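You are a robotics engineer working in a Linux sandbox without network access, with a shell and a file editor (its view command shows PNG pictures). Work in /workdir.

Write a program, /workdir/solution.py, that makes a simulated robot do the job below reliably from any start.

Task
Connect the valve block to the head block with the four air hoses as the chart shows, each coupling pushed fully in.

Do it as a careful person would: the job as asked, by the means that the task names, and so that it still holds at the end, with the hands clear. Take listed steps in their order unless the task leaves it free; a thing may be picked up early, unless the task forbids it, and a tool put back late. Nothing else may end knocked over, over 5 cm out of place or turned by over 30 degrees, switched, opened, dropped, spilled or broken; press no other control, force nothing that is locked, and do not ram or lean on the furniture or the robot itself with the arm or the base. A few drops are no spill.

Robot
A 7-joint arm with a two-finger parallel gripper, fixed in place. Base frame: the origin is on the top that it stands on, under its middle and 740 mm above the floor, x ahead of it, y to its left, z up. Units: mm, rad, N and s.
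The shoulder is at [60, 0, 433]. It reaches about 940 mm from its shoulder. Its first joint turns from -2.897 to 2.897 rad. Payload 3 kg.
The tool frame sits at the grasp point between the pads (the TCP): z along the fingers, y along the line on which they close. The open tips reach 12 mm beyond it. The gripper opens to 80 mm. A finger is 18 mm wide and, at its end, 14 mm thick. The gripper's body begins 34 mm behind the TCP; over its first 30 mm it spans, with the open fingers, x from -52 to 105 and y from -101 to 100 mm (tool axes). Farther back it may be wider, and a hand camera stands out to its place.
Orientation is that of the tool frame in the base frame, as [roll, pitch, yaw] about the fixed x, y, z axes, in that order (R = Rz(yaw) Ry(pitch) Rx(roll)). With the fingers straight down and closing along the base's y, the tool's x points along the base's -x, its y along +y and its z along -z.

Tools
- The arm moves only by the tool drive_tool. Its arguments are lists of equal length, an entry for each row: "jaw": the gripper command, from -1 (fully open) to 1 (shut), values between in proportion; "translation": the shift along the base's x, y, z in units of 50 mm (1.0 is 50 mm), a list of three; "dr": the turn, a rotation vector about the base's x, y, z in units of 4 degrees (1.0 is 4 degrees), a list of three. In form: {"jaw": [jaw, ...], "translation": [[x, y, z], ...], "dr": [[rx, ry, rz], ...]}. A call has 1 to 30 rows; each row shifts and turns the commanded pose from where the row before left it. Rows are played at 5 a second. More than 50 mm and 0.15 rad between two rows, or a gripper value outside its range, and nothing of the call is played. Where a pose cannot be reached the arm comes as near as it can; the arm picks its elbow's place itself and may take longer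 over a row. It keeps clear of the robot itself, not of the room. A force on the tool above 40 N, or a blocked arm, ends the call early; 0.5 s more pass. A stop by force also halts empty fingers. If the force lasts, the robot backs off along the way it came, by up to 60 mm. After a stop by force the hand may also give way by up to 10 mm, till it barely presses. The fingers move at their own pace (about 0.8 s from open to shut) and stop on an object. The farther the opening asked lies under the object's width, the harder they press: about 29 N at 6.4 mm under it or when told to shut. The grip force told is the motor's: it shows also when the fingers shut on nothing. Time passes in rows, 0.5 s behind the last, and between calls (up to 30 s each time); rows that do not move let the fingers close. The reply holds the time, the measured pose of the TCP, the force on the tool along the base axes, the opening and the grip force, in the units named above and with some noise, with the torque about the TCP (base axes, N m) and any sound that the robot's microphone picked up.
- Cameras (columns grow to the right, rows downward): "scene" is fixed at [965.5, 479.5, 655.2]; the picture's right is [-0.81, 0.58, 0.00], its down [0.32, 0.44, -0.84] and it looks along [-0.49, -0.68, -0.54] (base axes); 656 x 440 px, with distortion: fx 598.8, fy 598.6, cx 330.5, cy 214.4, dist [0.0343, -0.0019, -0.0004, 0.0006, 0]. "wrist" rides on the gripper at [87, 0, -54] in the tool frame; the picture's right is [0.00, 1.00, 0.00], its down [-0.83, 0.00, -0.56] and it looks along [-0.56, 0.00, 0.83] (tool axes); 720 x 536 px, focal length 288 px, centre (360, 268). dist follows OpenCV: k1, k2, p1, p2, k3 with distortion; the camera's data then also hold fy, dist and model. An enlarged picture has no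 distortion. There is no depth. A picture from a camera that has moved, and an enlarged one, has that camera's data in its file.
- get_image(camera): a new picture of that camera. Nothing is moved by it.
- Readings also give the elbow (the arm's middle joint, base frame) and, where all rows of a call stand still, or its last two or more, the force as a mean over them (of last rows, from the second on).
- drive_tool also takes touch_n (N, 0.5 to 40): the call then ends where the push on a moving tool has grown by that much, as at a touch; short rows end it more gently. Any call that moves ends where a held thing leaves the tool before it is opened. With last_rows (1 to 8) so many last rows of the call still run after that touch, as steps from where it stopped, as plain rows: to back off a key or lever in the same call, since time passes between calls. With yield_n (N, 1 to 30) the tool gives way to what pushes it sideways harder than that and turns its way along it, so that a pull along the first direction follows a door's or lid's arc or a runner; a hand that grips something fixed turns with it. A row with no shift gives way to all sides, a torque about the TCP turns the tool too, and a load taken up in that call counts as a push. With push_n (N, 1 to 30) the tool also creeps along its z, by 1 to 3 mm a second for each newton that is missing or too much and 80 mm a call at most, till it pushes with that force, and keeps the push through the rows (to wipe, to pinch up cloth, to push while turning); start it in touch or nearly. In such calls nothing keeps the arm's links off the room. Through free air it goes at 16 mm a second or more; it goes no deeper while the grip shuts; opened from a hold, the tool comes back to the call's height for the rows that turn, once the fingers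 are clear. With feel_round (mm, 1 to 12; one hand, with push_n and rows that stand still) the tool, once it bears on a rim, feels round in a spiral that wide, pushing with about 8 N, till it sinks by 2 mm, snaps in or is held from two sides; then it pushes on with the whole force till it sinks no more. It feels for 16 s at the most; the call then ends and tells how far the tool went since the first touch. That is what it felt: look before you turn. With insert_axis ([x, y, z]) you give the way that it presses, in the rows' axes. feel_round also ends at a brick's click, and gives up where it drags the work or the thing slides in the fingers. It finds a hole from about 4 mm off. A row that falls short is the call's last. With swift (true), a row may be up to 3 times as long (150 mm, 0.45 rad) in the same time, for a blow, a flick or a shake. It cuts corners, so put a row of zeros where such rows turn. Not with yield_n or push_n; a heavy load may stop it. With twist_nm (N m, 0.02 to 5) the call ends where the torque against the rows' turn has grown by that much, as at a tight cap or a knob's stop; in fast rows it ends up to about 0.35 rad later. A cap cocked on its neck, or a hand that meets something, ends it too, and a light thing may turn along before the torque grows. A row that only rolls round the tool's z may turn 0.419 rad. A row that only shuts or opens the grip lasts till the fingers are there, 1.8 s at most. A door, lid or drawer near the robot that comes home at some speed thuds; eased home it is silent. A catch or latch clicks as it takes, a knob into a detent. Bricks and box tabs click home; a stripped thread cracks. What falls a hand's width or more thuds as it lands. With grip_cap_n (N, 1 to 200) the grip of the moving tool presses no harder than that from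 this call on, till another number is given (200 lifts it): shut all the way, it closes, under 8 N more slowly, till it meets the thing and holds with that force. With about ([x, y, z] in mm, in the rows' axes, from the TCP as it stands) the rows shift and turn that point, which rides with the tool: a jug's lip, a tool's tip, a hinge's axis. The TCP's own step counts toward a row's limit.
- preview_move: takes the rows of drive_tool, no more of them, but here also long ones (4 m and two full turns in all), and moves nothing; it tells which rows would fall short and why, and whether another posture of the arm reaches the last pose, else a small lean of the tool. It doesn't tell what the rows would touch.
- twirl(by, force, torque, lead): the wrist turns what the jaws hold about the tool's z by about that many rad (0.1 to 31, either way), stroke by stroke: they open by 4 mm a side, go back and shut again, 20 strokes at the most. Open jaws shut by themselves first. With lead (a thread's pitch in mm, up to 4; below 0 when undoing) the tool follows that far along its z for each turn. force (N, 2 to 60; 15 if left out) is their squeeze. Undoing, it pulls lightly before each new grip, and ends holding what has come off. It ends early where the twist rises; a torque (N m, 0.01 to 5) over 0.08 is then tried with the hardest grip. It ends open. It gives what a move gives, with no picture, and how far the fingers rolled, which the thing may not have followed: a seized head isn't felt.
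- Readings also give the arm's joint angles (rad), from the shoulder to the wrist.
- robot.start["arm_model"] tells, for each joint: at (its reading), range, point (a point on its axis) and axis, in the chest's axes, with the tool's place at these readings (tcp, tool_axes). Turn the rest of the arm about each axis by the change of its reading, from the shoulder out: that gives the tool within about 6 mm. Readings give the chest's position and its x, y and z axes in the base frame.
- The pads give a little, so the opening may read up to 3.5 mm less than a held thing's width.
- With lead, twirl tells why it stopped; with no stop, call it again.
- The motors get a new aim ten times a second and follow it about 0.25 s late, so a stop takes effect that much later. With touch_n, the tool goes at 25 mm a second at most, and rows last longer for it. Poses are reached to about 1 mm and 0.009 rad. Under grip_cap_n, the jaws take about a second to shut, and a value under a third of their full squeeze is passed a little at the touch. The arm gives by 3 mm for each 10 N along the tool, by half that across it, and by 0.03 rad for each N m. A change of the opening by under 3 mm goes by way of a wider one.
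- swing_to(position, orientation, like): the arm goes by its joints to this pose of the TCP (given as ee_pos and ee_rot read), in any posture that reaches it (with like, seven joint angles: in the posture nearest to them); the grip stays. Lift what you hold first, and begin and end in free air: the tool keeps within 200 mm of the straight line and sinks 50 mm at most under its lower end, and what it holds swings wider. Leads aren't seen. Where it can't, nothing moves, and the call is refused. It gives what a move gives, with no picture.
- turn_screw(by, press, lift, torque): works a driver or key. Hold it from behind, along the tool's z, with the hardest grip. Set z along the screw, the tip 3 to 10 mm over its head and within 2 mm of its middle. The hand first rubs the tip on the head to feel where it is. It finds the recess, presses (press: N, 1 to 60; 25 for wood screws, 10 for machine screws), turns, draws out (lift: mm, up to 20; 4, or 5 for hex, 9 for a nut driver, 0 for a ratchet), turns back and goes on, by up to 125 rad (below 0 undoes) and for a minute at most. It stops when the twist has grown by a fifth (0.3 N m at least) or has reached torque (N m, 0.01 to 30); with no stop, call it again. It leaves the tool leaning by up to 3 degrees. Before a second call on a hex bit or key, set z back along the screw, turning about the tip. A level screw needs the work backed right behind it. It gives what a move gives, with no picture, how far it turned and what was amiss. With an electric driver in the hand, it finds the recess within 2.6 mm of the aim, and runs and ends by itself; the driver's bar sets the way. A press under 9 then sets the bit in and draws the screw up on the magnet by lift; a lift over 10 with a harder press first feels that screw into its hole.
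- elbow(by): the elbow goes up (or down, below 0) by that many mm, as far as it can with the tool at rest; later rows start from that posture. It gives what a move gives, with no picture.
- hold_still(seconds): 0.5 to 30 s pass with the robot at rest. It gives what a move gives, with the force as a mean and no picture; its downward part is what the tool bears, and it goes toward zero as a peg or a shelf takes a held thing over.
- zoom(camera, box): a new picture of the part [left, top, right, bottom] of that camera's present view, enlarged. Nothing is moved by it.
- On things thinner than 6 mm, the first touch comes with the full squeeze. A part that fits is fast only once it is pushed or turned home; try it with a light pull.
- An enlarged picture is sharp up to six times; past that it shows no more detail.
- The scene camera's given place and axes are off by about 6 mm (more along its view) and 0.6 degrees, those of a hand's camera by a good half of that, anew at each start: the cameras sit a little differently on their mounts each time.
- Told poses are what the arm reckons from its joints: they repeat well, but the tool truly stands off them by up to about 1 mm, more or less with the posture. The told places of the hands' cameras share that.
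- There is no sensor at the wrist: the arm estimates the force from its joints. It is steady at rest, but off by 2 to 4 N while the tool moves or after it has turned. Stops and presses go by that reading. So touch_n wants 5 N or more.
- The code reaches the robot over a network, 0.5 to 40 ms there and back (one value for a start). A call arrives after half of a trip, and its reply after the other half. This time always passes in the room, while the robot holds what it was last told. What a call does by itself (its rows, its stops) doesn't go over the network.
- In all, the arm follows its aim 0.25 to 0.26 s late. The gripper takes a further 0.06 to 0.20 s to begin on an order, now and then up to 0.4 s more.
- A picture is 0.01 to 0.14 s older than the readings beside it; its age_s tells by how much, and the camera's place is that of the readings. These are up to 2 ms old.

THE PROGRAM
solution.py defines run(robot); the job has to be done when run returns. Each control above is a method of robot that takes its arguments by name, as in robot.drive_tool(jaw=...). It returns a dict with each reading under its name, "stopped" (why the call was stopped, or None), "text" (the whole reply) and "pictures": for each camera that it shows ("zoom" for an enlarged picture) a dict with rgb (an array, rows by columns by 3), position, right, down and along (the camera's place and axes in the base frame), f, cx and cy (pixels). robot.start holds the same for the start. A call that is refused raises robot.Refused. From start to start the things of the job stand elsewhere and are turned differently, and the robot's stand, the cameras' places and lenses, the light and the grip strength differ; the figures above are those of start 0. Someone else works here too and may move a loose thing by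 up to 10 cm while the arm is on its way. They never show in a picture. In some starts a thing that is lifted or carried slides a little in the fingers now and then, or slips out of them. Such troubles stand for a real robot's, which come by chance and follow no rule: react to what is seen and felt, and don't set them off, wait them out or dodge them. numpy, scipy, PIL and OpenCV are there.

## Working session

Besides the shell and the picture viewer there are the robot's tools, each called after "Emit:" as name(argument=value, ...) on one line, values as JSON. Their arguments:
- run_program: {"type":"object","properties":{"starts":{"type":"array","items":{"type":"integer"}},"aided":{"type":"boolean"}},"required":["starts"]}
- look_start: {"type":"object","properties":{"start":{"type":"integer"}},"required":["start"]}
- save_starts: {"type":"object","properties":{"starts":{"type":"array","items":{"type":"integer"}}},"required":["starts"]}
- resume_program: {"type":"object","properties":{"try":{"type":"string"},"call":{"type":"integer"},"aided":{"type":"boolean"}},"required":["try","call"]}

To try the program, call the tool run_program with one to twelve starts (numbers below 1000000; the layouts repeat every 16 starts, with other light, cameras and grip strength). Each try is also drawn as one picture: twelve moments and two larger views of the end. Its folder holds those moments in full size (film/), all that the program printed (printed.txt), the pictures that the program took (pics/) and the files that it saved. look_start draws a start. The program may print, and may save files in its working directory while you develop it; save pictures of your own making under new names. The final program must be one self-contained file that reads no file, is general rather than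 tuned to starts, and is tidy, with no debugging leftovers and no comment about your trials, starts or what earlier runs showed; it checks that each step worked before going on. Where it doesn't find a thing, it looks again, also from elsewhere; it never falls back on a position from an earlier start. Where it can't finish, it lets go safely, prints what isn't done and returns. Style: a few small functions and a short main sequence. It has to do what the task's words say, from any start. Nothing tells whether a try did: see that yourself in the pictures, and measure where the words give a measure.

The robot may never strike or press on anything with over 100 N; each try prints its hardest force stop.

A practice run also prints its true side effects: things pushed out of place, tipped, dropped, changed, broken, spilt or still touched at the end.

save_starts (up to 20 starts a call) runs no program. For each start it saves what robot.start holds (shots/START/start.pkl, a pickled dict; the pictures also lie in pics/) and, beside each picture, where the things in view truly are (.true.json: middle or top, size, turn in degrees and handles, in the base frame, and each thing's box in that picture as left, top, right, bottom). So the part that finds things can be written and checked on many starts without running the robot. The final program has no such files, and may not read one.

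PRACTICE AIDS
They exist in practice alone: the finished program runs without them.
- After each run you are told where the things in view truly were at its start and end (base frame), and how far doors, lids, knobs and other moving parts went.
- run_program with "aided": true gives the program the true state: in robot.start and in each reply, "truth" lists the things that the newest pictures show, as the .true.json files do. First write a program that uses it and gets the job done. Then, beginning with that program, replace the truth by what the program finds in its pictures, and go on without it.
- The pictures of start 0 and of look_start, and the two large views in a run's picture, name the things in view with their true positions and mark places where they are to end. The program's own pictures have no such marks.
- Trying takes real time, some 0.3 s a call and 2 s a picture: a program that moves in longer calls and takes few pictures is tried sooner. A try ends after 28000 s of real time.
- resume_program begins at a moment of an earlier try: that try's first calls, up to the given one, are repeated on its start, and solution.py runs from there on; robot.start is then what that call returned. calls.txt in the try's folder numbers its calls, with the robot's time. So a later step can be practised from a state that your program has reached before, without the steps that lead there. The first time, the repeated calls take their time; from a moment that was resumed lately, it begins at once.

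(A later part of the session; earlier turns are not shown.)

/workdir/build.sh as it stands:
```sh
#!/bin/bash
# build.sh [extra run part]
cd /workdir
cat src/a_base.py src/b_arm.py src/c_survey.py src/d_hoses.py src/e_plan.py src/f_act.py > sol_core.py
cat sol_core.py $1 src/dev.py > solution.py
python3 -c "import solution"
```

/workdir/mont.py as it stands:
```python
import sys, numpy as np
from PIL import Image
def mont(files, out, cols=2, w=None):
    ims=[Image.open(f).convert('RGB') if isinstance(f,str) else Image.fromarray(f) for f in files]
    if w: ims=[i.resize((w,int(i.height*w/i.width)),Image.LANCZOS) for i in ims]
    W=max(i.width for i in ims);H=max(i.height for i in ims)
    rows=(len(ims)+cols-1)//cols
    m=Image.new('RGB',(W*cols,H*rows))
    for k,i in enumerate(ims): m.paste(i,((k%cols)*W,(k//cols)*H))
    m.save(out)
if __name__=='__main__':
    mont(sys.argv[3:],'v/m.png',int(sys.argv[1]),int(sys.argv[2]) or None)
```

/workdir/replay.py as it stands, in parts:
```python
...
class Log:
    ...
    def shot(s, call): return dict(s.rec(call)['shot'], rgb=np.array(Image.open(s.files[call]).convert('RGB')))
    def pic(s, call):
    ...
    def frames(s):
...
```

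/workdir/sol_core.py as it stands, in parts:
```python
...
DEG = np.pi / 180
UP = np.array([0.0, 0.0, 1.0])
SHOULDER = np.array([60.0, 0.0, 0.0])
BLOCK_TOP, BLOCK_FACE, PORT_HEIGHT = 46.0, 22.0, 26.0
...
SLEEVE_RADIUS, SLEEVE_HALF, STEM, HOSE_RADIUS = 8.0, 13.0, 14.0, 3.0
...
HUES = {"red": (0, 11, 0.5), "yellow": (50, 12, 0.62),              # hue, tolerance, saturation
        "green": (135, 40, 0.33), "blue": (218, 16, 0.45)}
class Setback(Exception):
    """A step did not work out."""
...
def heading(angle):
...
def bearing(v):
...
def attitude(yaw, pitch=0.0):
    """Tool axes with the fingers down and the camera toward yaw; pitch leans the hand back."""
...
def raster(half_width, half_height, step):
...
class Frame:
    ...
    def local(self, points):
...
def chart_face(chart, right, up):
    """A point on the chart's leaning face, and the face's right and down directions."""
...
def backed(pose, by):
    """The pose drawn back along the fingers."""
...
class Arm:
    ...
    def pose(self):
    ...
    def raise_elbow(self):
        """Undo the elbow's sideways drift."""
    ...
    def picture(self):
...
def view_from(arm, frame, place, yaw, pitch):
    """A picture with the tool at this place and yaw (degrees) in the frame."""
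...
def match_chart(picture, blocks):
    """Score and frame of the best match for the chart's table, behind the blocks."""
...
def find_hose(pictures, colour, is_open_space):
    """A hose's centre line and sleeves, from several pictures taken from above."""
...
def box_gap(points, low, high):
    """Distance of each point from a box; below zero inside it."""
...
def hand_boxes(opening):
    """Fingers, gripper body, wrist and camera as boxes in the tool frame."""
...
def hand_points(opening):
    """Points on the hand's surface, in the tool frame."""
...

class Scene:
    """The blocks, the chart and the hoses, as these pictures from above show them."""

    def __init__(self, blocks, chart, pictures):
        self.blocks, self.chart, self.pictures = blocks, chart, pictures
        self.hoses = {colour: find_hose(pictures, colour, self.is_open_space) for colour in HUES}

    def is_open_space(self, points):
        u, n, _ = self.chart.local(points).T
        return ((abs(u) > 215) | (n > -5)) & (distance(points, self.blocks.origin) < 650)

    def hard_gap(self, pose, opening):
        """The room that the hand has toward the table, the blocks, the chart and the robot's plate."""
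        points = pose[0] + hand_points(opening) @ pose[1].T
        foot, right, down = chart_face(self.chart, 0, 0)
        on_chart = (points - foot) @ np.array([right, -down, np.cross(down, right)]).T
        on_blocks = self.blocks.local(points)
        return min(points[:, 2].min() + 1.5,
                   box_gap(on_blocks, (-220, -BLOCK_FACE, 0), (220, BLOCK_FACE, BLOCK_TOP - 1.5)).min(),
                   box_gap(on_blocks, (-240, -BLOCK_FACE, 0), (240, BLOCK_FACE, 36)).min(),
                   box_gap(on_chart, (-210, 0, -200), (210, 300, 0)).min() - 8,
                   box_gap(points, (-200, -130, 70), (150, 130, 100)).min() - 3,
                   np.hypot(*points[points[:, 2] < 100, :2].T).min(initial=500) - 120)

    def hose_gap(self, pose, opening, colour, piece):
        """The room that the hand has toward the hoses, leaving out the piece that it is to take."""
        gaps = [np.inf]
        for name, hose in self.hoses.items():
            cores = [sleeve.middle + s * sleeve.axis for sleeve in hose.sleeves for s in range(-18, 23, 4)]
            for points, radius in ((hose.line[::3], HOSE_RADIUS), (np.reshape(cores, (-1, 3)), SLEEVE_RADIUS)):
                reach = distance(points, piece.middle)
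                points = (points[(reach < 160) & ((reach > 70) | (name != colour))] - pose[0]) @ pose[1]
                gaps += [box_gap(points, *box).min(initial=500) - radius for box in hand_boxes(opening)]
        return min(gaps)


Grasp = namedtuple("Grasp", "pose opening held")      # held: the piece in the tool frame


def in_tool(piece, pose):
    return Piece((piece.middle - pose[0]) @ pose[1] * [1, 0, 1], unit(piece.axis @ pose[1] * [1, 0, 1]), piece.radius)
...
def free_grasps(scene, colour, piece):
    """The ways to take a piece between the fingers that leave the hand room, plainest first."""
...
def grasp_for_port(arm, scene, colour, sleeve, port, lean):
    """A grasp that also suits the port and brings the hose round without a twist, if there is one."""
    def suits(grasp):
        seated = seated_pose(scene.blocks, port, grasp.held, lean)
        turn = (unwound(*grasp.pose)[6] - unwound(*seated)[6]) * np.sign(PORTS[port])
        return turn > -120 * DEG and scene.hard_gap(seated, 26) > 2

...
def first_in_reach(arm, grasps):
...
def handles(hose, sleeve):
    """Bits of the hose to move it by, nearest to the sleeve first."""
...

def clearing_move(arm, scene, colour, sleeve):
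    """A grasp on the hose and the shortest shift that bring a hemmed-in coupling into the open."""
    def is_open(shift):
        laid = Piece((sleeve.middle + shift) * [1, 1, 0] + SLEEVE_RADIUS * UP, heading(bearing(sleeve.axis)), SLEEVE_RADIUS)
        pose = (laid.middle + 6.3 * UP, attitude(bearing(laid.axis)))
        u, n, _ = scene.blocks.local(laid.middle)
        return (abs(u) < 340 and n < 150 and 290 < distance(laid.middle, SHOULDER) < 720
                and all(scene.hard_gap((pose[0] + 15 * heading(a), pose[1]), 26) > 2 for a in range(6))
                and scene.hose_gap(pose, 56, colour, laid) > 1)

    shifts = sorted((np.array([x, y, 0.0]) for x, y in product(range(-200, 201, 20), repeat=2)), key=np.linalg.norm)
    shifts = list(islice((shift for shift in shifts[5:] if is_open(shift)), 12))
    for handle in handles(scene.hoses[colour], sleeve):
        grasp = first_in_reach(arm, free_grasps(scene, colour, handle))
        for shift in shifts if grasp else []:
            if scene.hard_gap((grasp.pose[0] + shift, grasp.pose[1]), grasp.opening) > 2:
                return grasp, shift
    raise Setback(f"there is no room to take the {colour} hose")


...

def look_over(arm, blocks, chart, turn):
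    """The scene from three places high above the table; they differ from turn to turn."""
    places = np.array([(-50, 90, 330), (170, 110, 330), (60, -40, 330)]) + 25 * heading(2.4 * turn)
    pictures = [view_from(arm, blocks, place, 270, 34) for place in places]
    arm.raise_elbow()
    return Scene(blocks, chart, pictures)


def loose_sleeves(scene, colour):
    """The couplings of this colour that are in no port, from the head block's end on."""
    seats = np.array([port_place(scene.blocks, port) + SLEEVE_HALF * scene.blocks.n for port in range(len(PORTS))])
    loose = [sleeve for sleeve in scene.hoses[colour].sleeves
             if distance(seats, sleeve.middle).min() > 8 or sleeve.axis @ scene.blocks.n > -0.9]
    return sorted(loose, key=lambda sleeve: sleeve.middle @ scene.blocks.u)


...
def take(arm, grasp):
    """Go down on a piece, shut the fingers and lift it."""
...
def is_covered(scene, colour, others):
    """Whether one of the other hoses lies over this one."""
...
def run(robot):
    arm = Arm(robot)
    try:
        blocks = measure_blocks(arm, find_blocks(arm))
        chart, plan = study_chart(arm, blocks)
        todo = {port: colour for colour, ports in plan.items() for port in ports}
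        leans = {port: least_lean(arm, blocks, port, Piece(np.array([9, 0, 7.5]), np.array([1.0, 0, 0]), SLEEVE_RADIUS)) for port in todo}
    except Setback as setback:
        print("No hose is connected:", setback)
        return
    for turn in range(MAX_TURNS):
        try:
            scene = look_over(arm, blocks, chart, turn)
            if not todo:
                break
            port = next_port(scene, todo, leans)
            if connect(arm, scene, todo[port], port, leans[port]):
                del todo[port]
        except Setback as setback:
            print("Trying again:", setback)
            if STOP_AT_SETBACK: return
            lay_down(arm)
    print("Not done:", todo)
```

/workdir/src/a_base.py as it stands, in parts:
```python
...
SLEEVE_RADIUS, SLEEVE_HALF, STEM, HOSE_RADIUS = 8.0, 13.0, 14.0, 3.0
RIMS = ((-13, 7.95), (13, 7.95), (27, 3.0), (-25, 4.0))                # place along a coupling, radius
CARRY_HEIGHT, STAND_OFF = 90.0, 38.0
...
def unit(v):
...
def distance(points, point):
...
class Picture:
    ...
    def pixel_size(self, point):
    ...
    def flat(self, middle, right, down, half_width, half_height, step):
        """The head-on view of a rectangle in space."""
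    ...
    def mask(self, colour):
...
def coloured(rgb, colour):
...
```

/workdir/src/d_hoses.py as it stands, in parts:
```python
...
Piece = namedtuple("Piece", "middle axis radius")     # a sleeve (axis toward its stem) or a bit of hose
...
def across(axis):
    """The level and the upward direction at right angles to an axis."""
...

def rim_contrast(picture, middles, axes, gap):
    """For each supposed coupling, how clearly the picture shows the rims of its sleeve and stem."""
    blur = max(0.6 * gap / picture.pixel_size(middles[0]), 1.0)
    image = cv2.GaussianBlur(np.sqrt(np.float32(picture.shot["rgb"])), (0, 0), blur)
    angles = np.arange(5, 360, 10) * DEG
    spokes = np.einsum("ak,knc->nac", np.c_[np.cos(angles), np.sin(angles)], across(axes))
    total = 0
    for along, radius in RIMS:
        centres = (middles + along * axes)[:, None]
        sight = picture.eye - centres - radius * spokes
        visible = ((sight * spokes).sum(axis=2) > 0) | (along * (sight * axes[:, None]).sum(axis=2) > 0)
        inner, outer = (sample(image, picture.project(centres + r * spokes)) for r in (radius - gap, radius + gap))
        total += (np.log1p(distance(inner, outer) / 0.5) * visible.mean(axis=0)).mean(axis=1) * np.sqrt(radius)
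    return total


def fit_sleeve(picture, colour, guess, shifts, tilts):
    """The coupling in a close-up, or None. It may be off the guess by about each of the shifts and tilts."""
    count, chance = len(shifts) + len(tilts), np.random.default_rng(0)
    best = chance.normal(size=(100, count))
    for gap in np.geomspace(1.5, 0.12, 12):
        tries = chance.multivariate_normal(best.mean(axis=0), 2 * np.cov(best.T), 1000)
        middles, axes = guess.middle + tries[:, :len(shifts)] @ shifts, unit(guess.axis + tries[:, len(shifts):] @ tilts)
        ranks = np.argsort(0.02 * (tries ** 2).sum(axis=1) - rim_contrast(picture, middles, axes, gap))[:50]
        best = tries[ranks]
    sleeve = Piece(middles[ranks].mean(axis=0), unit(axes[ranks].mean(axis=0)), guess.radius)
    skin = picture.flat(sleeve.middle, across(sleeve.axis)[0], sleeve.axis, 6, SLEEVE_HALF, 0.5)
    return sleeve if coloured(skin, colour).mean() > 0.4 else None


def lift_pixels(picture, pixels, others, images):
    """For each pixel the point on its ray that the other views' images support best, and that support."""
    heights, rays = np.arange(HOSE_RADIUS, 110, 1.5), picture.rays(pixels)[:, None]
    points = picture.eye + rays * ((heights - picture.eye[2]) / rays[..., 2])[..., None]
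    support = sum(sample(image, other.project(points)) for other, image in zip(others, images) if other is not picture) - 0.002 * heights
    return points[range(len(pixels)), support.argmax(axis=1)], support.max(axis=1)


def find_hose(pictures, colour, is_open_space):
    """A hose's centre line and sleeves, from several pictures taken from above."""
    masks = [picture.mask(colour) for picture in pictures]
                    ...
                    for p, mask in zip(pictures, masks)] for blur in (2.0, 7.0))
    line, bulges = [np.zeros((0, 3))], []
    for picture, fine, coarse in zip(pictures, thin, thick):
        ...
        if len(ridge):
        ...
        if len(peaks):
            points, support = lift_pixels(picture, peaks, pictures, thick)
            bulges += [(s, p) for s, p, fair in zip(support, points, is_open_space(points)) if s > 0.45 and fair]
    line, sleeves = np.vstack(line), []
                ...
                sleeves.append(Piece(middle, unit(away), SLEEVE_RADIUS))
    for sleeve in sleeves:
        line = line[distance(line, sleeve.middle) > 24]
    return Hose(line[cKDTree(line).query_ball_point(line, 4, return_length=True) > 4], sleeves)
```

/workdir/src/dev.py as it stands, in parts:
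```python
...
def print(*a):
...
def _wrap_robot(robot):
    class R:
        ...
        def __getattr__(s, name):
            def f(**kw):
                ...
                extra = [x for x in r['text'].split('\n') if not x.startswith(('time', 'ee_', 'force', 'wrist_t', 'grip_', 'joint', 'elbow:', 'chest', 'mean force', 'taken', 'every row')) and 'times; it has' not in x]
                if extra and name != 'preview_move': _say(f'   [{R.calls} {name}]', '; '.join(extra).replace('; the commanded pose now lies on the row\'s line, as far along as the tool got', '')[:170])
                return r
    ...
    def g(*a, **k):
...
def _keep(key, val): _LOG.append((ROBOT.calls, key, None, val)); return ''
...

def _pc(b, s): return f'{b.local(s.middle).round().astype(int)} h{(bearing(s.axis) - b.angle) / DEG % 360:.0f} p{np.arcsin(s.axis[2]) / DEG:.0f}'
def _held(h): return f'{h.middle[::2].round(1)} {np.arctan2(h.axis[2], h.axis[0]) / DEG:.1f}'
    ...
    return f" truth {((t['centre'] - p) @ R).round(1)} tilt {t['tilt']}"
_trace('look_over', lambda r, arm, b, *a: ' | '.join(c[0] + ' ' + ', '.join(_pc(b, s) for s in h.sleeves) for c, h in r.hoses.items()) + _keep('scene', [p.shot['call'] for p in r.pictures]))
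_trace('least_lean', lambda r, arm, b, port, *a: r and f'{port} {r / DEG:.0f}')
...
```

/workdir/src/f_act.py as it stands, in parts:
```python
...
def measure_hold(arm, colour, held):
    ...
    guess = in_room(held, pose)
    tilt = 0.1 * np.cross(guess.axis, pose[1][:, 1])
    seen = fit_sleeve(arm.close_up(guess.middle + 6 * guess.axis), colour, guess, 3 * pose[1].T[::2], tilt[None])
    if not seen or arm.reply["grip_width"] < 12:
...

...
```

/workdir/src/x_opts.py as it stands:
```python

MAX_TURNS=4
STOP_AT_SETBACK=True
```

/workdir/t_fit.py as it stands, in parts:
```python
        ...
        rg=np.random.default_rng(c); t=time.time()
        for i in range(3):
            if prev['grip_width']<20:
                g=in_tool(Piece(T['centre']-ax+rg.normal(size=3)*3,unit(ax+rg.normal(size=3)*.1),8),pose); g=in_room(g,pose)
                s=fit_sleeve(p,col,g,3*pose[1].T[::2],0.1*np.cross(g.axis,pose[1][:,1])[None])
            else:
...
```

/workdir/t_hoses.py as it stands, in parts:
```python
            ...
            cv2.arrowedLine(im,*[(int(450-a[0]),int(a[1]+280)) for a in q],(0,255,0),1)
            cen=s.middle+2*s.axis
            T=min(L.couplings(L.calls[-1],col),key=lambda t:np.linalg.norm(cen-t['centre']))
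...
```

View /workdir/v/m.png

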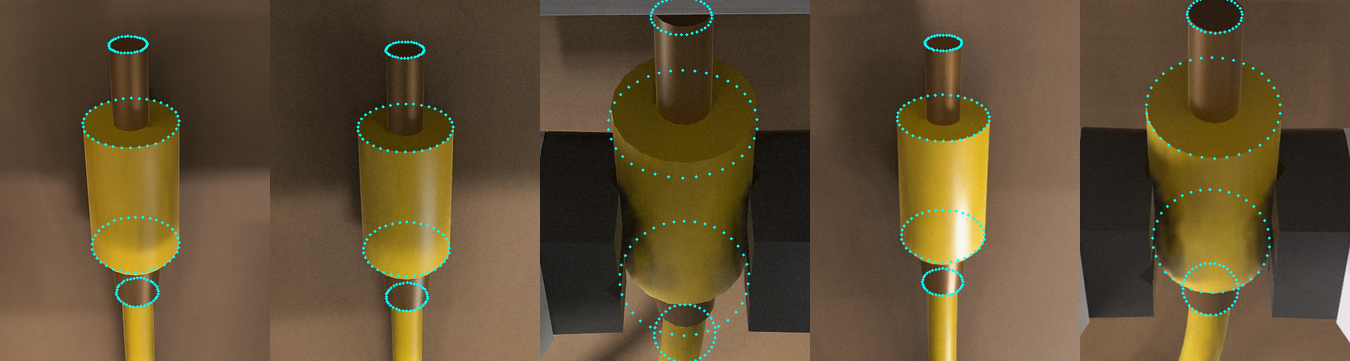

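```bash
cd /workdir && python3 - <<'E'
d=open('src/d_hoses.py').read()
d=d.replace('''def rim_contrast(picture, middles, axes, gap):''','''def rim_contrast(picture, image, middles, axes, gap):''')
d=d.replace('''    blur = max(0.6 * gap / picture.pixel_size(middles[0]), 1.0)
    image = cv2.GaussianBlur(np.sqrt(np.float32(picture.shot["rgb"])), (0, 0), blur)
''','''    image = cv2.GaussianBlur(image, (0, 0), max(0.6 * gap / picture.pixel_size(middles[0]), 1.0))
''')
d=d.replace("rim_contrast(picture, middles, axes, gap))","rim_contrast(picture, image, middles, axes, gap))")
d=d.replace('''    best = chance.normal(size=(100, count))
''','''    best = chance.normal(size=(100, count))
    shades = np.sqrt(np.float32(picture.shot["rgb"]))
    image = np.dstack([shades - 0.5 * shades.mean(axis=2, keepdims=True), 2 * picture.mask(colour)])
''')
d=d.replace("np.log1p(distance(inner, outer) / 0.5)","np.arctan(distance(inner, outer) / (0.6 + gap))")
d=d.replace("0.02 * (tries ** 2)","0.01 * (tries ** 2)").replace("np.geomspace(1.5, 0.12, 12)","np.geomspace(1.3, 0.12, 16)")
old=d[d.index("            bulges += [(s"):d.index("    for sleeve in sleeves:\n        line")]
d=d.replace(old,'''            bulges.append(np.c_[points, support][(support > 0.45) & is_open_space(points)])
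    line, bulges, sleeves = np.vstack(line), np.vstack(bulges), []
    for bulge in bulges[np.argsort(-bulges[:, 3]), :3]:
        middle = bulges[distance(bulges[:, :3], bulge) < 12, :3].mean(axis=0)
        middle[2] = max(middle[2], SLEEVE_RADIUS)
        tail = line[abs(distance(line, middle) - 34) < 10]
        if len(tail) and len(sleeves) < 2 and all(distance(middle, sleeve.middle) > 15 for sleeve in sleeves):
            away = middle - np.median(tail, axis=0)
            if np.linalg.norm(away) > 22:
                sleeves.append(Piece(middle, unit(away), SLEEVE_RADIUS))
''')
d=d.replace("line, bulges = [np.zeros((0, 3))], []","line, bulges = [np.zeros((0, 3))], [np.zeros((0, 4))]")
open('src/d_hoses.py','w').write(d)
f=open('src/f_act.py').read()
f=f.replace('''    tilt = 0.1 * np.cross(guess.axis, pose[1][:, 1])
''','''    shifts, side = (pose[1] * [3, 0.6, 2]).T, pose[1][:, 1]
    tilts = np.array([0.1 * np.cross(guess.axis, side), 0.015 * side])
''').replace("3 * pose[1].T[::2], tilt[None])","shifts, tilts)")
open('src/f_act.py','w').write(f)
t=open('t_fit.py').read()
t=t.replace("3*pose[1].T[::2],0.1*np.cross(g.axis,pose[1][:,1])[None]","(pose[1]*[3,.6,2]).T,np.array([0.1*np.cross(g.axis,pose[1][:,1]),.015*pose[1][:,1]])")
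open('t_fit.py','w').write(t)
E
sed -i 's/cen=s.middle+2\*s.axis/cen=s.middle+s.axis/' t_hoses.py
./build.sh src/x_opts.py; python3 t_hoses.py;python3 t_fit.py 009_start0 010_start7 010_start11
```

```text
4 [0.96 1.   1.04] 0.3 8 r[-1.2 -0.3 3.2]-1,11/0 r[0.8 0.2 0.1]0,3/0 y[-2.8 0.3 -0.1]0,-4/0 y[1.8 -0.8 0. ]1,1/0 g[-2.8 0.5 0.5]0,-1/0 g[-0.2 -0.3 -0.8]-3,11/11 b[-2. -0.1 0.5]-0,-1/0 b[2.9 -0.9 0.1]-0,3/0
6 [0.94 1.01 1.06] 0.3 8 r[-1.3 -0.8 1.1]0,5/0 r[2.3 -0.8 1. ]1,-2/0 y[-0. -0.1 0. ]-1,1/0 y[1.6 -0.3 1. ]1,-0/0 g[-1.7 -0.4 0.1]-0,3/0 g[0.8 -0.1 1.5]0,1/0 b[1.3 -0.8 1. ]0,0/-3 b[0.6 1.3 3.6]-2,7/0
7 [0.98 1.01 1.02] 0.3 8 r[3.4 0.7 0. ]-0,1/0 r[-0.  0.2 3. ]0,1/0 y[-3.3 0.4 0.5]0,2/0 y[2. 0.4 0.1]1,6/0 g[-0.7 0.7 2. ]-0,-1/0 g[0.4 1.1 0.1]1,3/0 b[-0.7 0.5 1.5]-0,-2/0 b[1.8 1.4 1. ]1,2/0
9 [0.96 1.01 1.04] 0.2 8 r[-1.2 -2.  2. ]-0,2/0 r[0.7 0.6 0.5]1,2/0 y[-0.2 -0.5 2. ]0,2/0 y[2.1 1.7 0.1]1,8/0 g[0.2 0.3 0.1]0,3/0 g[-2.5 -0.7 2. ]-1,-1/-2 b[-1.  1.  1.5]-2,1/0 b[-67.7 -54.4  0.1]-5,9/0
11 [0.98 1.01 1.01] 0.3 8 r[-1.8 -0.9 0.5]1,-1/0 r[2.4 0. 0.1]1,3/0 y[-0.7 -0.3 0.1]0,8/0 y[1.5 -1.  0.1]-0,3/0 g[-1.1 0.1 1.1]-1,5/0 g[1.7 0.3 0.1]1,3/0 b[1. -0.7 -0. ]0,-2/-3 b[0.3 0.9 2.6]-2,5/0
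14 [0.96 0.99 1.05] 0.2 8 r[-2. 0. -0.]1,-2/1 r[-4.3 0.7 2.3]-1,4/4 y[-3.  1.9 1.5]-1,1/0 y[-0.3 -1.1 0.1]-1,6/0 g[-3.1 0.9 2.5]1,0/0 g[-1.9 -0.3 -0. ]0,-2/0 b[-2.  0.9 1.6]1,3/0 b[-7.2 -0.1 -0. ]2,-1/0
15 [0.98 1.02 1.  ] 0.3 8 r[-1.7 -2.9 -1. ]-1,1/-1 r[1.6 1. 0. ]0,1/0 y[0.7 1.1 3.1]-2,8/0 y[0.9 0.9 0.1]0,6/0 g[1. 0.2 0.5]9,-2/-3 g[-0.5 -0.5 0.1]5,5/3 b[0.5 1.9 1.1]3,5/0 b[-0.2 -3.  0.1]-0,6/0
009_start0 42 yellow over 90 [-0.4  1.  -0.7] -0.2 0.0 | [-0.4  1.  -0.7] -0.2 0.0 | [-0.3  1.  -0.8] -0.2 0.1 0.38
010_start7 38 yellow over 90 [-6.6  1.   2.8] -0.0 22.5 | [ 0.4  0.9 -0.4] -0.0 0.1 | [ 0.4  0.9 -0.3] -0.1 0.1 0.34
010_start7 47 yellow hand 92 [-1.  -0.3 -0.2] -0.3 1.8 | [ 0.5 -0.2 -0.8] -0.3 8.0 | [-0.3 -0.2 -0.6] -0.3 2.0 0.34
010_start11 38 yellow over 90 [-4.6 -0.5 -0.3] 0.1 23.8 | [-0.4 -0.5 -0.2] 0.1 -0.1 | [-0.4 -0.5 -0.2] 0.1 -0.1 0.29
010_start11 46 yellow hand 97 [-0.3 -0.4  0.1] 0.1 6.7 | [-0.1 -0.4 -0. ] 0.2 6.7 | [-0.1 -0.4  0. ] 0.1 6.7 0.34
```

```bash
cd /workdir && python3 - <<'E'
d=open('src/d_hoses.py').read()
old=d[d.index('def fit_sleeve'):d.index('def lift_pixels')]
d=d.replace(old,'''def fit_sleeve(picture, colour, guess, shifts, tilts):
    """The coupling in a close-up, or None. It may be off the guess by about each of the shifts and tilts."""
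    def search(first_gap):
        best = chance.normal(size=(100, len(shifts) + len(tilts)))
        for gap in np.geomspace(first_gap, 0.12, 14):
            tries = chance.multivariate_normal(best.mean(axis=0), 1.8 * np.cov(best.T), 1000)
            middles = guess.middle + tries[:, :len(shifts)] @ shifts
            axes = unit(guess.axis + tries[:, len(shifts):] @ tilts)
            scores = rim_contrast(picture, image, middles, axes, gap) - 0.04 * gap * (tries ** 2).sum(axis=1)
            top = np.argsort(scores)[-50:]
            best = tries[top]
        return scores[top].mean(), Piece(middles[top].mean(axis=0), unit(axes[top].mean(axis=0)), guess.radius)

    chance, shades = np.random.default_rng(0), np.sqrt(np.float32(picture.shot["rgb"]))
    image = np.dstack([shades - 0.5 * shades.mean(axis=2, keepdims=True), picture.mask(colour)])
    _, sleeve = max(map(search, (1.5, 0.9, 0.5)), key=lambda found: found[0])
    skin = picture.flat(sleeve.middle, across(sleeve.axis)[0], sleeve.axis, 6, SLEEVE_HALF, 0.5)
    return sleeve if coloured(skin, colour).mean() > 0.4 else None


''')
open('src/d_hoses.py','w').write(d)
a=open('src/a_base.py').read()
a=a.replace("RIMS = ((-13, 7.95), (13, 7.95), (27, 3.0), (-25, 4.0))                #","RIMS = ((-25, 4.0), (-13, 7.95), (13, 7.95), (13, 3.0), (27, 3.0))  #")
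open('src/a_base.py','w').write(a)
E
./build.sh src/x_opts.py; sed -i 's/range(3):/range(4):/' t_fit.py; python3 t_fit.py 009_start0 009_start7 009_start11 010_start7 010_start11
```

```text
009_start0 42 yellow over 90 [-0.3  1.  -0.7] -0.2 0.0 | [-0.4  1.  -0.7] -0.2 0.0 | [-0.4  1.  -0.7] -0.2 0.0 | [-0.4  1.  -0.7] -0.2 0.0 1.53
009_start7 38 yellow over 90 [ 0.3  1.  -0.4] -0.0 0.1 | [ 0.3  1.  -0.5] -0.0 0.1 | [ 0.3  1.  -0.4] -0.0 0.1 | [ 0.3  1.  -0.4] -0.0 0.1 1.58
009_start11 39 yellow over 90 [-0.6 -0.6 -0. ] 0.0 -0.2 | [-0.6 -0.6 -0. ] 0.0 -0.2 | [-0.6 -0.6 -0. ] 0.0 -0.2 | [-0.6 -0.6 -0. ] 0.0 -0.2 1.4
010_start7 38 yellow over 90 [ 0.4  0.9 -0.3] -0.1 0.1 | [ 0.4  0.9 -0.3] -0.1 0.1 | [ 0.4  0.9 -0.3] -0.1 0.1 | [ 0.4  0.9 -0.3] -0.1 0.1 1.41
010_start7 47 yellow hand 92 [-0.4 -0.2 -0.6] -0.3 2.0 | [ 0.  -0.2 -0.8] -0.3 2.2 | [ 0.  -0.2 -0.8] -0.3 2.1 | [-0.  -0.2 -0.8] -0.3 2.1 1.44
010_start11 38 yellow over 90 [-0.4 -0.5 -0.1] 0.1 -0.1 | [-0.4 -0.5 -0.1] 0.0 -0.1 | [-0.4 -0.5 -0.1] 0.0 -0.1 | [-0.4 -0.5 -0.1] 0.0 -0.1 1.38
010_start11 46 yellow hand 97 [ 0.5 -0.4 -0.4] 0.2 6.9 | [ 0.4 -0.4 -0.3] 0.2 6.8 | [ 0.4 -0.4 -0.3] 0.2 6.8 | [ 0.3 -0.4 -0.3] 0.2 6.8 1.64
```

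View /workdir/runs/010_start0/film.png

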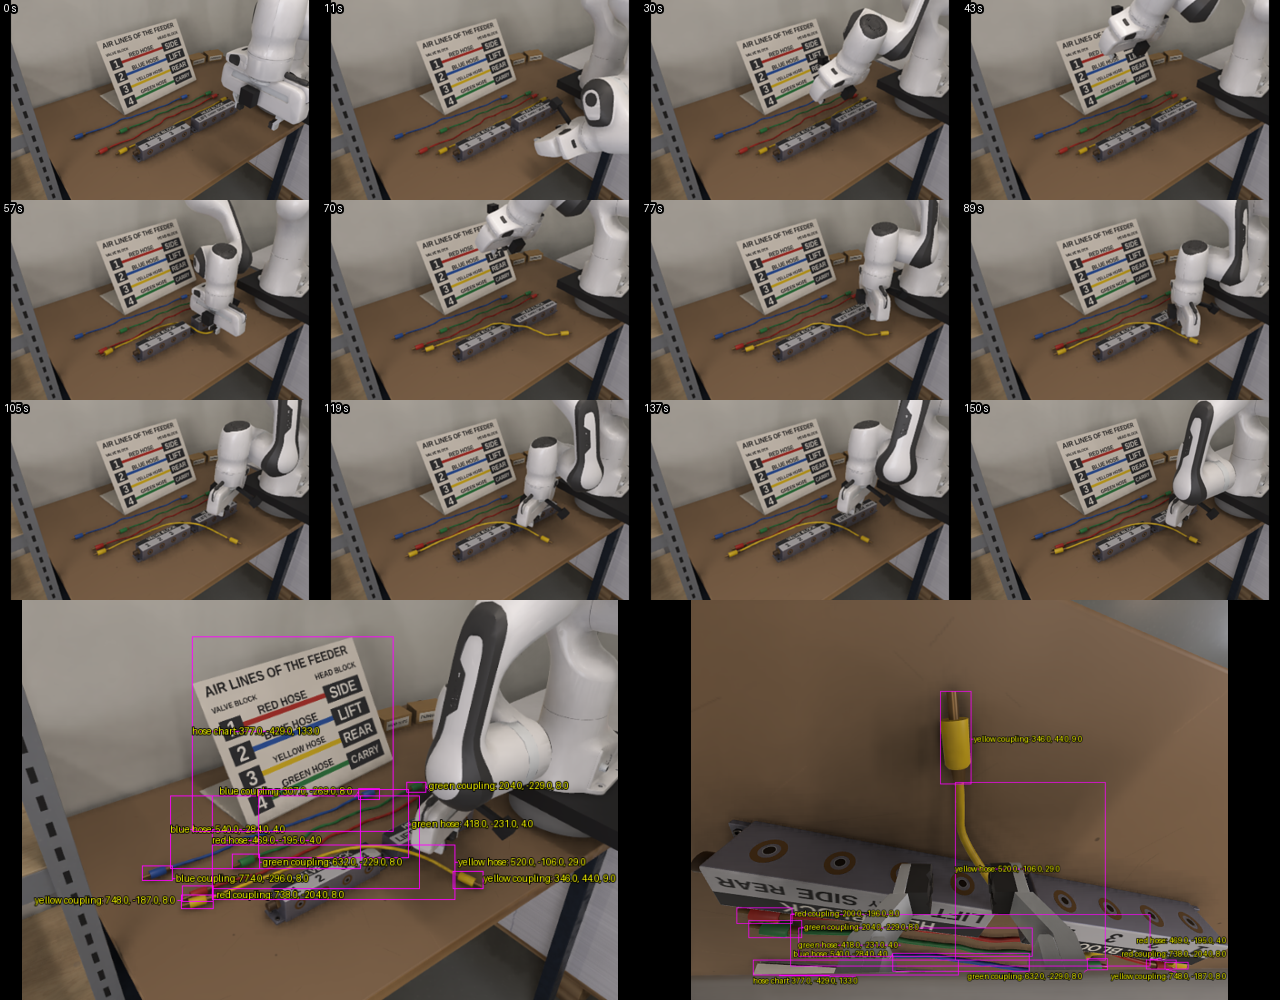

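```bash
cd /workdir && python3 - <<'E'
e=open('src/e_plan.py').read()
old=e[e.index('class Scene'):e.index('Grasp = namedtuple')]
e=e.replace(old,'''class Scene:
    """The blocks, the chart and the hoses, as last seen."""

    def __init__(self, blocks, chart):
        self.blocks, self.chart, self.hoses = blocks, chart, {}

    def update(self, pictures):
        score, chart = match_chart(pictures[-1], self.blocks)
        self.chart = chart if score > 0.55 else self.chart
        self.hoses = {colour: find_hose(pictures, colour, self.is_open_space) for colour in HUES}

    def is_open_space(self, points):
        u, n, _ = self.chart.local(points).T
        return ((abs(u) > 215) | (n > -5)) & (distance(points, self.blocks.origin) < 650)

    def is_clear(self, pose, opening):
        """Whether the hand is clear of the table, the blocks and the chart."""
        points = pose[0] + hand_points(opening) @ pose[1].T
        foot, right, down = chart_face(self.chart, 0, 0)
        on_chart = (points - foot) @ np.array([right, -down, np.cross(down, right)]).T
        on_blocks = self.blocks.local(points)
        return (points[:, 2].min() > 0.5
                and box_gap(on_blocks, (-220, -BLOCK_FACE, 0), (220, BLOCK_FACE, BLOCK_TOP - 1.5)).min() > 2
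                and box_gap(on_blocks, (-240, -BLOCK_FACE, 0), (240, BLOCK_FACE, 36)).min() > 2
                and box_gap(on_chart, (-210, 0, -200), (210, 300, 0)).min() > 8)

    def has_room(self, pose, opening, colour, piece):
        """Whether the hand is also clear of the robot's plate and of all hose but the piece to take."""
        points = pose[0] + hand_points(opening) @ pose[1].T
        if box_gap(points, (-200, -130, 70), (150, 130, 100)).min() < 5 or not self.is_clear(pose, opening):
            return False
        for name, hose in self.hoses.items():
            cores = [sleeve.middle + s * sleeve.axis for sleeve in hose.sleeves for s in range(-16, 21, 4)]
            for points, radius in ((hose.line[::3], HOSE_RADIUS), (np.reshape(cores, (-1, 3)), SLEEVE_RADIUS)):
                reach = distance(points, piece.middle)
                points = (points[(reach < 160) & ((reach > 70) | (name != colour))] - pose[0]) @ pose[1]
                if any((box_gap(points, *box) < radius + 1).any() for box in hand_boxes(opening)):
                    return False
        return True


''')
e=e.replace('''        if position[2] - piece.middle[2] < 10.6 and scene.hard_gap(grasp.pose, grasp.opening) > 2 \\
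                and scene.hard_gap(backed(grasp.pose, 30), grasp.opening) > 2 \\
                and scene.hose_gap(grasp.pose, grasp.opening, colour, piece) > 1:
''','''        if (position[2] - piece.middle[2] < 10.6 and scene.has_room(grasp.pose, grasp.opening, colour, piece)
                and scene.is_clear(backed(grasp.pose, 30), grasp.opening)):
''')
e=e.replace("scene.hard_gap(seated, 26) > 2","scene.is_clear(seated, 26)")
old=e[e.index('def clearing_move'):]
e=e.replace(old,'''def open_shifts(scene, colour, sleeve):
    """Shifts that would lay a coupling where the hand has room, the short and roomy ones first."""
    def is_open(place):
        u, n, _ = scene.blocks.local(place)
        pose = (place + 6.3 * UP, attitude(bearing(sleeve.axis)))
        return (abs(u) < 360 and n < 160 and 260 < distance(place, SHOULDER) < 740
                and scene.has_room(pose, 26, colour, sleeve._replace(middle=place)))

    x, y = raster(200, 160, 10)
    shifts = x[..., None] * scene.blocks.u + y[..., None] * scene.blocks.n
    places = sleeve.middle * [1, 1, 0] + SLEEVE_RADIUS * UP + shifts
    margin = 10 * cv2.distanceTransform(np.uint8(np.apply_along_axis(is_open, 2, places)), cv2.DIST_L2, 3)
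    crosses = scene.blocks.local(places)[..., 1] * scene.blocks.local(sleeve.middle)[1] < 0
    cost = abs(np.hypot(x, y) - 30) + 120 * crosses - 4 * np.minimum(margin, 30)
    return shifts[margin > 0][np.argsort(cost[margin > 0])]


def clearing_move(arm, scene, colour, sleeve):
    """A grasp on the hose and a shift that bring a hemmed-in coupling into the open."""
    shifts = open_shifts(scene, colour, sleeve)[:40]
    for handle in handles(scene.hoses[colour], sleeve):
        grasp = first_in_reach(arm, free_grasps(scene, colour, handle))
        for shift in shifts if grasp else []:
            if scene.is_clear((grasp.pose[0] + shift, grasp.pose[1]), grasp.opening):
                return grasp, shift
    raise Setback(f"there is no room to take the {colour} hose")


''')
open('src/e_plan.py','w').write(e)
f=open('src/f_act.py').read()
old=f[f.index('def look_over'):f.index('def loose_sleeves')]
f=f.replace(old,'''def look_over(arm, scene, turn):
    """See the scene anew from three places high above the table; they differ from turn to turn."""
    views = (((-50, 90, 330), 34), ((170, 110, 330), 34), ((60, -30, 330), 48))
    scene.update([view_from(arm, scene.blocks, place + 25 * heading(2.4 * turn), 270, pitch) for place, pitch in views])
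    arm.raise_elbow()


''')
f=f.replace("scene = look_over(arm, blocks, chart, turn)","look_over(arm, scene, turn)")
f=f.replace("    for turn in range(MAX_TURNS):","    scene = Scene(blocks, chart)\n    for turn in range(MAX_TURNS):")
open('src/f_act.py','w').write(f)
d=open('src/dev.py').read()
d=d.replace("lambda r, arm, b, *a: ' | '.join(c[0] + ' ' + ', '.join(_pc(b, s) for s in h.sleeves) for c, h in r.hoses.items()) + _keep('scene', [p.shot['call'] for p in r.pictures]))",
"lambda r, arm, sc, *a: ' | '.join(c[0] + ' ' + ', '.join(_pc(sc.blocks, s) for s in loose_sleeves(sc, c)) for c in sc.hoses) + f' chart {sc.blocks.local(sc.chart.origin)[:2].round()}' + _keep('scene', 0))")
d=d.replace("def _pc(b, s): return f'{b.local(s.middle).round().astype(int)} h","def _pc(b, s): return '%d,%d,%d' % tuple(b.local(s.middle).round()) + f' h")
d=d.replace("name != 'preview_move'","name not in ('preview_move', 'elbow')")
open('src/dev.py','w').write(d)
E
./build.sh src/x_opts.py
cat > t_plan.py <<'E'
from sol_core import *
from replay import Log
import time
class A:
    def reaches(s,*p): return all(235<np.hypot(*(q[0]-SHOULDER)[:2])<800 for q in p[-1:])
for st in (4,6,7,9,11,14,15):
    L=Log(f'008_start{st}'); b,c=L.frames(); ps=[L.pic(k) for k in L.calls[-3:]]
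    t=time.time(); sc=Scene(b,c); sc.update(ps); out=[f'{time.time()-t:.1f}']
    for col in HUES:
        for s,port in zip(loose_sleeves(sc,col),(5,)):
            g=grasp_for_port(A(),sc,col,s,port,0)
            if g: out.append(f"{col[0]}{port}:{g.held.middle[::2].round()}{np.arctan2(g.held.axis[2],g.held.axis[0])/DEG:.0f},{g.opening:.0f}")
            else:
                try:
                    g,sh=clearing_move(A(),sc,col,s); out.append(f"{col[0]}{port}:SHIFT{b.local(s.middle).round()}{b.local(g.pose[0]).round()}{b.local(sh+b.origin).round()}")
                except Setback as e: out.append(str(e))
    print(st,round(time.time()-t,1),[c for c in HUES if is_covered(sc,c,HUES)],' '.join(out))
E
python3 t_plan.py
```

```text
4 2.8 ['red', 'yellow'] 0.9 r5:[ 3. 10.]8,32 y5:SHIFT[-168.  -59.    8.][245. -45.  13.][ 80. -10.   0.] g5:[5. 6.]1,26 b5:[3. 8.]11,32
6 6.1 ['yellow'] 1.1 r5:[5. 5.]-5,26 there is no room to take the yellow hose there is no room to take the green hose b5:[5. 3.]-7,26
7 1.2 ['red'] 1.2 r5:[5. 3.]-1,26 y5:[5. 6.]-2,26 g5:[5. 4.]1,26 b5:[5. 5.]2,32
9 9.0 ['red'] 1.2 r5:SHIFT[-265. -107.   10.][-74. -90.  13.][ 70. -50.   0.] y5:SHIFT[-162.   61.   10.][132.  66.  13.][70. 40.  0.] there is no room to take the green hose there is no room to take the blue hose
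11 5.6 ['green'] 1.2 r5:SHIFT[-185.  -87.    8.][-137.  -81.   13.][-50. -80.   0.] y5:SHIFT[-202.   76.    8.][-149.   70.   13.][70. 10.  0.] g5:SHIFT[-104. -228.    9.][   7. -199.   13.][-40.  60.   0.] b5:[5. 4.]-5,26
14 5.3 ['yellow'] 1.2 there is no room to take the red hose y5:SHIFT[-173.  -56.   10.][-128.  -65.   13.][ -0. -30.   0.] g5:[5. 4.]0,26 b5:[5. 6.]1,26
15 4.3 ['red', 'blue'] 1.2 r5:SHIFT[-246. -114.   11.][-193. -113.   14.][ 60. -30.   0.] y5:SHIFT[-289.  -39.   11.][ 99. -67.  13.][  80. -110.    0.] g5:SHIFT[-320.  -96.    9.][-107. -119.   13.][140. -50.   0.] b5:[6. 6.]-16,26
```

Emit:
run_program(starts=[0,7,11], aided=true)

```text
start 0: the program ran to its end; ended at 158 s after 109 calls; force stops 1, the hardest at 40 N; side effects: yellow hose a is still touched; picture: runs/011_start0/film.png
truly, at the start (base frame, mm): red hose middle [468.0, -189.0, 4.0]; red coupling middle [736.0, -179.0, 8.0], turned 92.0 degrees; red coupling middle [199.0, -196.0, 8.0], turned 92.0 degrees; blue hose middle [540.0, -284.0, 4.0]; blue coupling middle [774.0, -296.0, 8.0], turned 87.0 degrees; blue coupling middle [307.0, -269.0, 8.0], turned 87.0 degrees; yellow hose middle [435.0, -147.0, 4.0]; yellow coupling middle [684.0, -139.0, 8.0], turned 92.0 degrees; yellow coupling middle [186.0, -155.0, 8.0], turned 92.0 degrees; green hose middle [418.0, -231.0, 4.0]; green coupling middle [632.0, -229.0, 8.0], turned 90.0 degrees; green coupling middle [204.0, -229.0, 8.0], turned 90.0 degrees
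truly, at the end (base frame, mm): red hose middle [465.0, -193.0, 4.0]; red coupling middle [734.0, -178.0, 8.0], turned 97.0 degrees; red coupling middle [196.0, -196.0, 8.0], turned 92.0 degrees; blue hose middle [540.0, -284.0, 4.0]; blue coupling middle [774.0, -296.0, 8.0], turned 87.0 degrees; blue coupling middle [307.0, -269.0, 8.0], turned 87.0 degrees; yellow hose middle [445.0, -100.0, 55.0]; yellow coupling middle [667.0, -215.0, 77.0], turned 54.0 degrees; yellow coupling middle [241.0, -50.0, 26.0], turned 173.0 degrees; green hose middle [417.0, -231.0, 4.0]; green coupling middle [631.0, -232.0, 8.0], turned 89.0 degrees; green coupling middle [203.0, -229.0, 8.0], turned 90.0 degrees; hose chart middle [377.0, -429.0, 133.0], turned -174.0 degrees
[109] Not done: {0: 'red', 6: 'red', 1: 'blue', 4: 'blue', 2: 'yellow', 3: 'green', 5: 'green'}

start 7: the program ran to its end; ended at 56 s after 45 calls; force stops 0; side effects: none; picture: runs/011_start7/film.png
truly, at the start (base frame, mm): red hose middle [551.0, -154.0, 4.0]; red coupling middle [819.0, -179.0, 8.0], turned 87.0 degrees; red coupling middle [283.0, -129.0, 8.0], turned 90.0 degrees; blue hose middle [518.0, -224.0, 4.0]; blue coupling middle [750.0, -195.0, 8.0], turned 97.0 degrees; blue coupling middle [285.0, -250.0, 8.0], turned 97.0 degrees; yellow hose middle [534.0, 32.0, 4.0]; yellow coupling middle [781.0, 1.0, 8.0], turned 83.0 degrees; yellow coupling middle [287.0, 62.0, 8.0], turned 83.0 degrees; green hose middle [444.0, -149.0, 6.0]; green coupling middle [642.0, -78.0, 8.0], turned 117.0 degrees; green coupling middle [233.0, -170.0, 8.0], turned 88.0 degrees; hose chart middle [524.0, -390.0, 133.0], turned -175.0 degrees
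truly, at the end (base frame, mm): red hose middle [551.0, -154.0, 4.0]; red coupling middle [819.0, -179.0, 8.0], turned 87.0 degrees; red coupling middle [283.0, -129.0, 8.0], turned 90.0 degrees; blue hose middle [518.0, -224.0, 4.0]; blue coupling middle [750.0, -195.0, 8.0], turned 97.0 degrees; blue coupling middle [285.0, -250.0, 8.0], turned 97.0 degrees; yellow hose middle [530.0, 32.0, 4.0]; yellow coupling middle [777.0, 1.0, 8.0], turned 83.0 degrees; yellow coupling middle [283.0, 61.0, 8.0], turned 84.0 degrees; green hose middle [444.0, -149.0, 6.0]; green coupling middle [233.0, -170.0, 8.0], turned 88.0 degrees
[45] Trying again: stopped in row 1: the held thing left the tool; the commanded pose is now the measured one

start 11: the program ran to its end; ended at 74 s after 55 calls; force stops 0; side effects: none; picture: runs/011_start11/film.png
truly, at the start (base frame, mm): red hose middle [564.0, -156.0, 4.0]; red coupling middle [833.0, -132.0, 8.0], turned 97.0 degrees; red coupling middle [296.0, -174.0, 8.0], turned 96.0 degrees; blue hose middle [439.0, -232.0, 5.0]; blue coupling middle [667.0, -283.0, 8.0], turned 75.0 degrees; blue coupling middle [210.0, -180.0, 8.0], turned 75.0 degrees; yellow hose middle [526.0, -38.0, 4.0]; yellow coupling middle [773.0, -64.0, 8.0], turned 84.0 degrees; yellow coupling middle [278.0, -12.0, 8.0], turned 84.0 degrees; green hose middle [586.0, -269.0, 4.0]; green coupling middle [794.0, -219.0, 8.0], turned 102.0 degrees; green coupling middle [377.0, -316.0, 8.0], turned 103.0 degrees; hose chart middle [520.0, -457.0, 133.0], turned 177.0 degrees
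truly, at the end (base frame, mm): red hose middle [564.0, -156.0, 4.0]; red coupling middle [833.0, -132.0, 8.0], turned 97.0 degrees; red coupling middle [296.0, -174.0, 8.0], turned 96.0 degrees; blue hose middle [439.0, -232.0, 5.0]; blue coupling middle [667.0, -283.0, 8.0], turned 75.0 degrees; blue coupling middle [210.0, -180.0, 8.0], turned 75.0 degrees; yellow hose middle [451.0, 60.0, 8.0]; yellow coupling middle [674.0, 7.0, 8.0], turned 61.0 degrees; yellow coupling middle [288.0, -52.0, 26.0], turned 180.0 degrees; green hose middle [586.0, -269.0, 4.0]; green coupling middle [794.0, -219.0, 8.0], turned 102.0 degrees; green coupling middle [377.0, -316.0, 8.0], turned 103.0 degrees
[55] Trying again: a pose is out of reach
```

```bash
cd /workdir && for s in 0 7 11; do tail -n +2 runs/011_start$s/dev.txt | cut -c1-200; echo; done
```

```text
[28] least_lean: 7 18
[37] look_over: r -232,-110,10 h183 p-1, 306,-91,11 h4 p6 | y -242,-67,10 h182 p-2, 253,-52,10 h3 p4 | g -226,-142,10 h181 p-0, 201,-142,10 h0 p4 | b -123,-182,9 h178 p-2, 343,-209,10 h357 p2 chart [ 
[38] grasp_for_port: yellow 7 [10.9  4.6] 1.6 open 26.0
[42] look_closely: -243,-68,9 h182 p-0 err [0.3 1.  0.5] -0 tilt 90
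[43] grasp_for_port: yellow 7 [11.   5.6] 0.0 open 26.0
[50] measure_hold: [10.7  5.9] 0.4 truth [12.3  0.2  6.5] tilt 90
   [53 drive_tool] the tool went since the first touch: [-0.3, -6.1, 0.2]; heard: snap; stopped in row 3: it sank and bears again, or is held from two sides; the commanded pose is now the m
[64] look_over: r -231,-109,8 h181 p2, 308,-92,8 h3 p8 | y 178,-77,8 h357 p1 | g -226,-142,8 h179 p2, 203,-143,8 h1 p5 | b -123,-183,8 h173 p8, 347,-211,8 h358 p8 chart [ -62. -248.]
[64] grasp_for_port: yellow 2 none
[65] clearing_move: [107. -70.  21.] by [  9.99775304 -10.00224646   0.        ]
   [73 drive_tool] stopped in row 10: the force on the tool changed by as much as was asked
[82] look_over: r -234,-109,9 h183 p2, 304,-92,9 h7 p2 | y 176,-118,8 h327 p-17 | g -225,-141,10 h178 p6, 202,-142,8 h2 p3 | b -123,-182,8 h176 p2, 344,-209,8 h359 p5 chart [ -62. -248.]
[82] grasp_for_port: yellow 2 none
[83] clearing_move: [132. -90.  27.] by [ 89.9932576  -30.02021963   0.        ]
   [90 drive_tool] stops so far: 1, the hardest at 40 N; stopped in row 3: the force on the tool passed its limit at 40 N (the readings are from after the stop); the commanded pose is now t
   [91 drive_tool] stops so far: 1, the hardest at 40 N
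   [92 drive_tool] stops so far: 1, the hardest at 40 N
   [93 drive_tool] stops so far: 1, the hardest at 40 N
   [95 drive_tool] stops so far: 1, the hardest at 40 N
   [97 drive_tool] stops so far: 1, the hardest at 40 N
[99] look_over: r -234,-109,9 h182 p4, 306,-92,8 h7 p8 | y 197,-125,8 h326 p-16 | g -227,-142,8 h179 p3, 202,-144,8 h359 p3 | b -124,-183,8 h177 p1, 347,-211,8 h358 p8 chart [ -62. -248.]
[99] grasp_for_port: yellow 2 none
[100] clearing_move: [159. -99.  29.] by [ 59.99325836 -30.0134795    0.        ]
   [101 drive_tool] stops so far: 1, the hardest at 40 N
   [102 drive_tool] stops so far: 1, the hardest at 40 N
   [103 drive_tool] stops so far: 1, the hardest at 40 N
   [104 drive_tool] stops so far: 1, the hardest at 40 N
   [105 drive_tool] stops so far: 1, the hardest at 40 N
   [106 drive_tool] stops so far: 1, the hardest at 40 N
   [107 drive_tool] stops so far: 1, the hardest at 40 N; stopped in row 11: the force on the tool changed by as much as was asked
   [108 drive_tool] stops so far: 1, the hardest at 40 N
   [109 drive_tool] stops so far: 1, the hardest at 40 N
[109] PRINT Not done: {0: 'red', 6: 'red', 1: 'blue', 4: 'blue', 2: 'yellow', 3: 'green', 5: 'green'}

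[33] look_over: r -196,-92,10 h180 p2, 341,-142,8 h358 p3 | y -193,100,8 h172 p1, -123,91,8 h168 p11 | g -246,-132,10 h176 p5, 160,-42,9 h28 p0 | b -195,-213,9 h186 p5, 270,-157,8 h9 p4 chart [  37. -
[34] grasp_for_port: yellow 7 [5.  6.1] -0.8 open 26.0
[39] look_closely: -192,99,9 h173 p0 err [-0.3  0.8  0.5] -0 tilt 90
[40] grasp_for_port: yellow 7 [5.  5.6] -0.0 open 26.0
   [45 drive_tool] stopped in row 1: the held thing left the tool; the commanded pose is now the measured one
[45] PRINT Trying again: stopped in row 1: the held thing left the tool; the commanded pose is now the measured one

[34] look_over: r -185,-86,8 h186 p2, 354,-44,8 h7 p3 | y -205,76,8 h174 p8, 294,23,8 h355 p8 | g -104,-229,8 h193 p1, 314,-132,8 h13 p3 | b -272,-92,8 h164 p5, 187,-196,8 h345 p1 chart [  45. -273.]
[35] grasp_for_port: yellow 7 [5.4 6.1] -7.6 open 26.0
[40] look_closely: -201,75,8 h174 p-0 err [ 0.1 -0.4 -0. ] -0 tilt 90
[41] grasp_for_port: yellow 7 [5.  6.2] 0.1 open 26.0
[48] measure_hold: [6.  7.8] -0.6 truth [ 5.9 -0.5  8. ] tilt 91
   [50 drive_tool] the tool went since the first touch: [-0.2, -6.3, 0.4]; heard: snap; stopped in row 3: it sank and bears again, or is held from two sides; the commanded pose is now the m
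   [55 drive_tool] out of reach, approached as far as the arm can: row 2 (row 2: the arm would meet the robot's body; short by 20.0 mm and 0.052 rad)
[55] PRINT Trying again: a pose is out of reach
```

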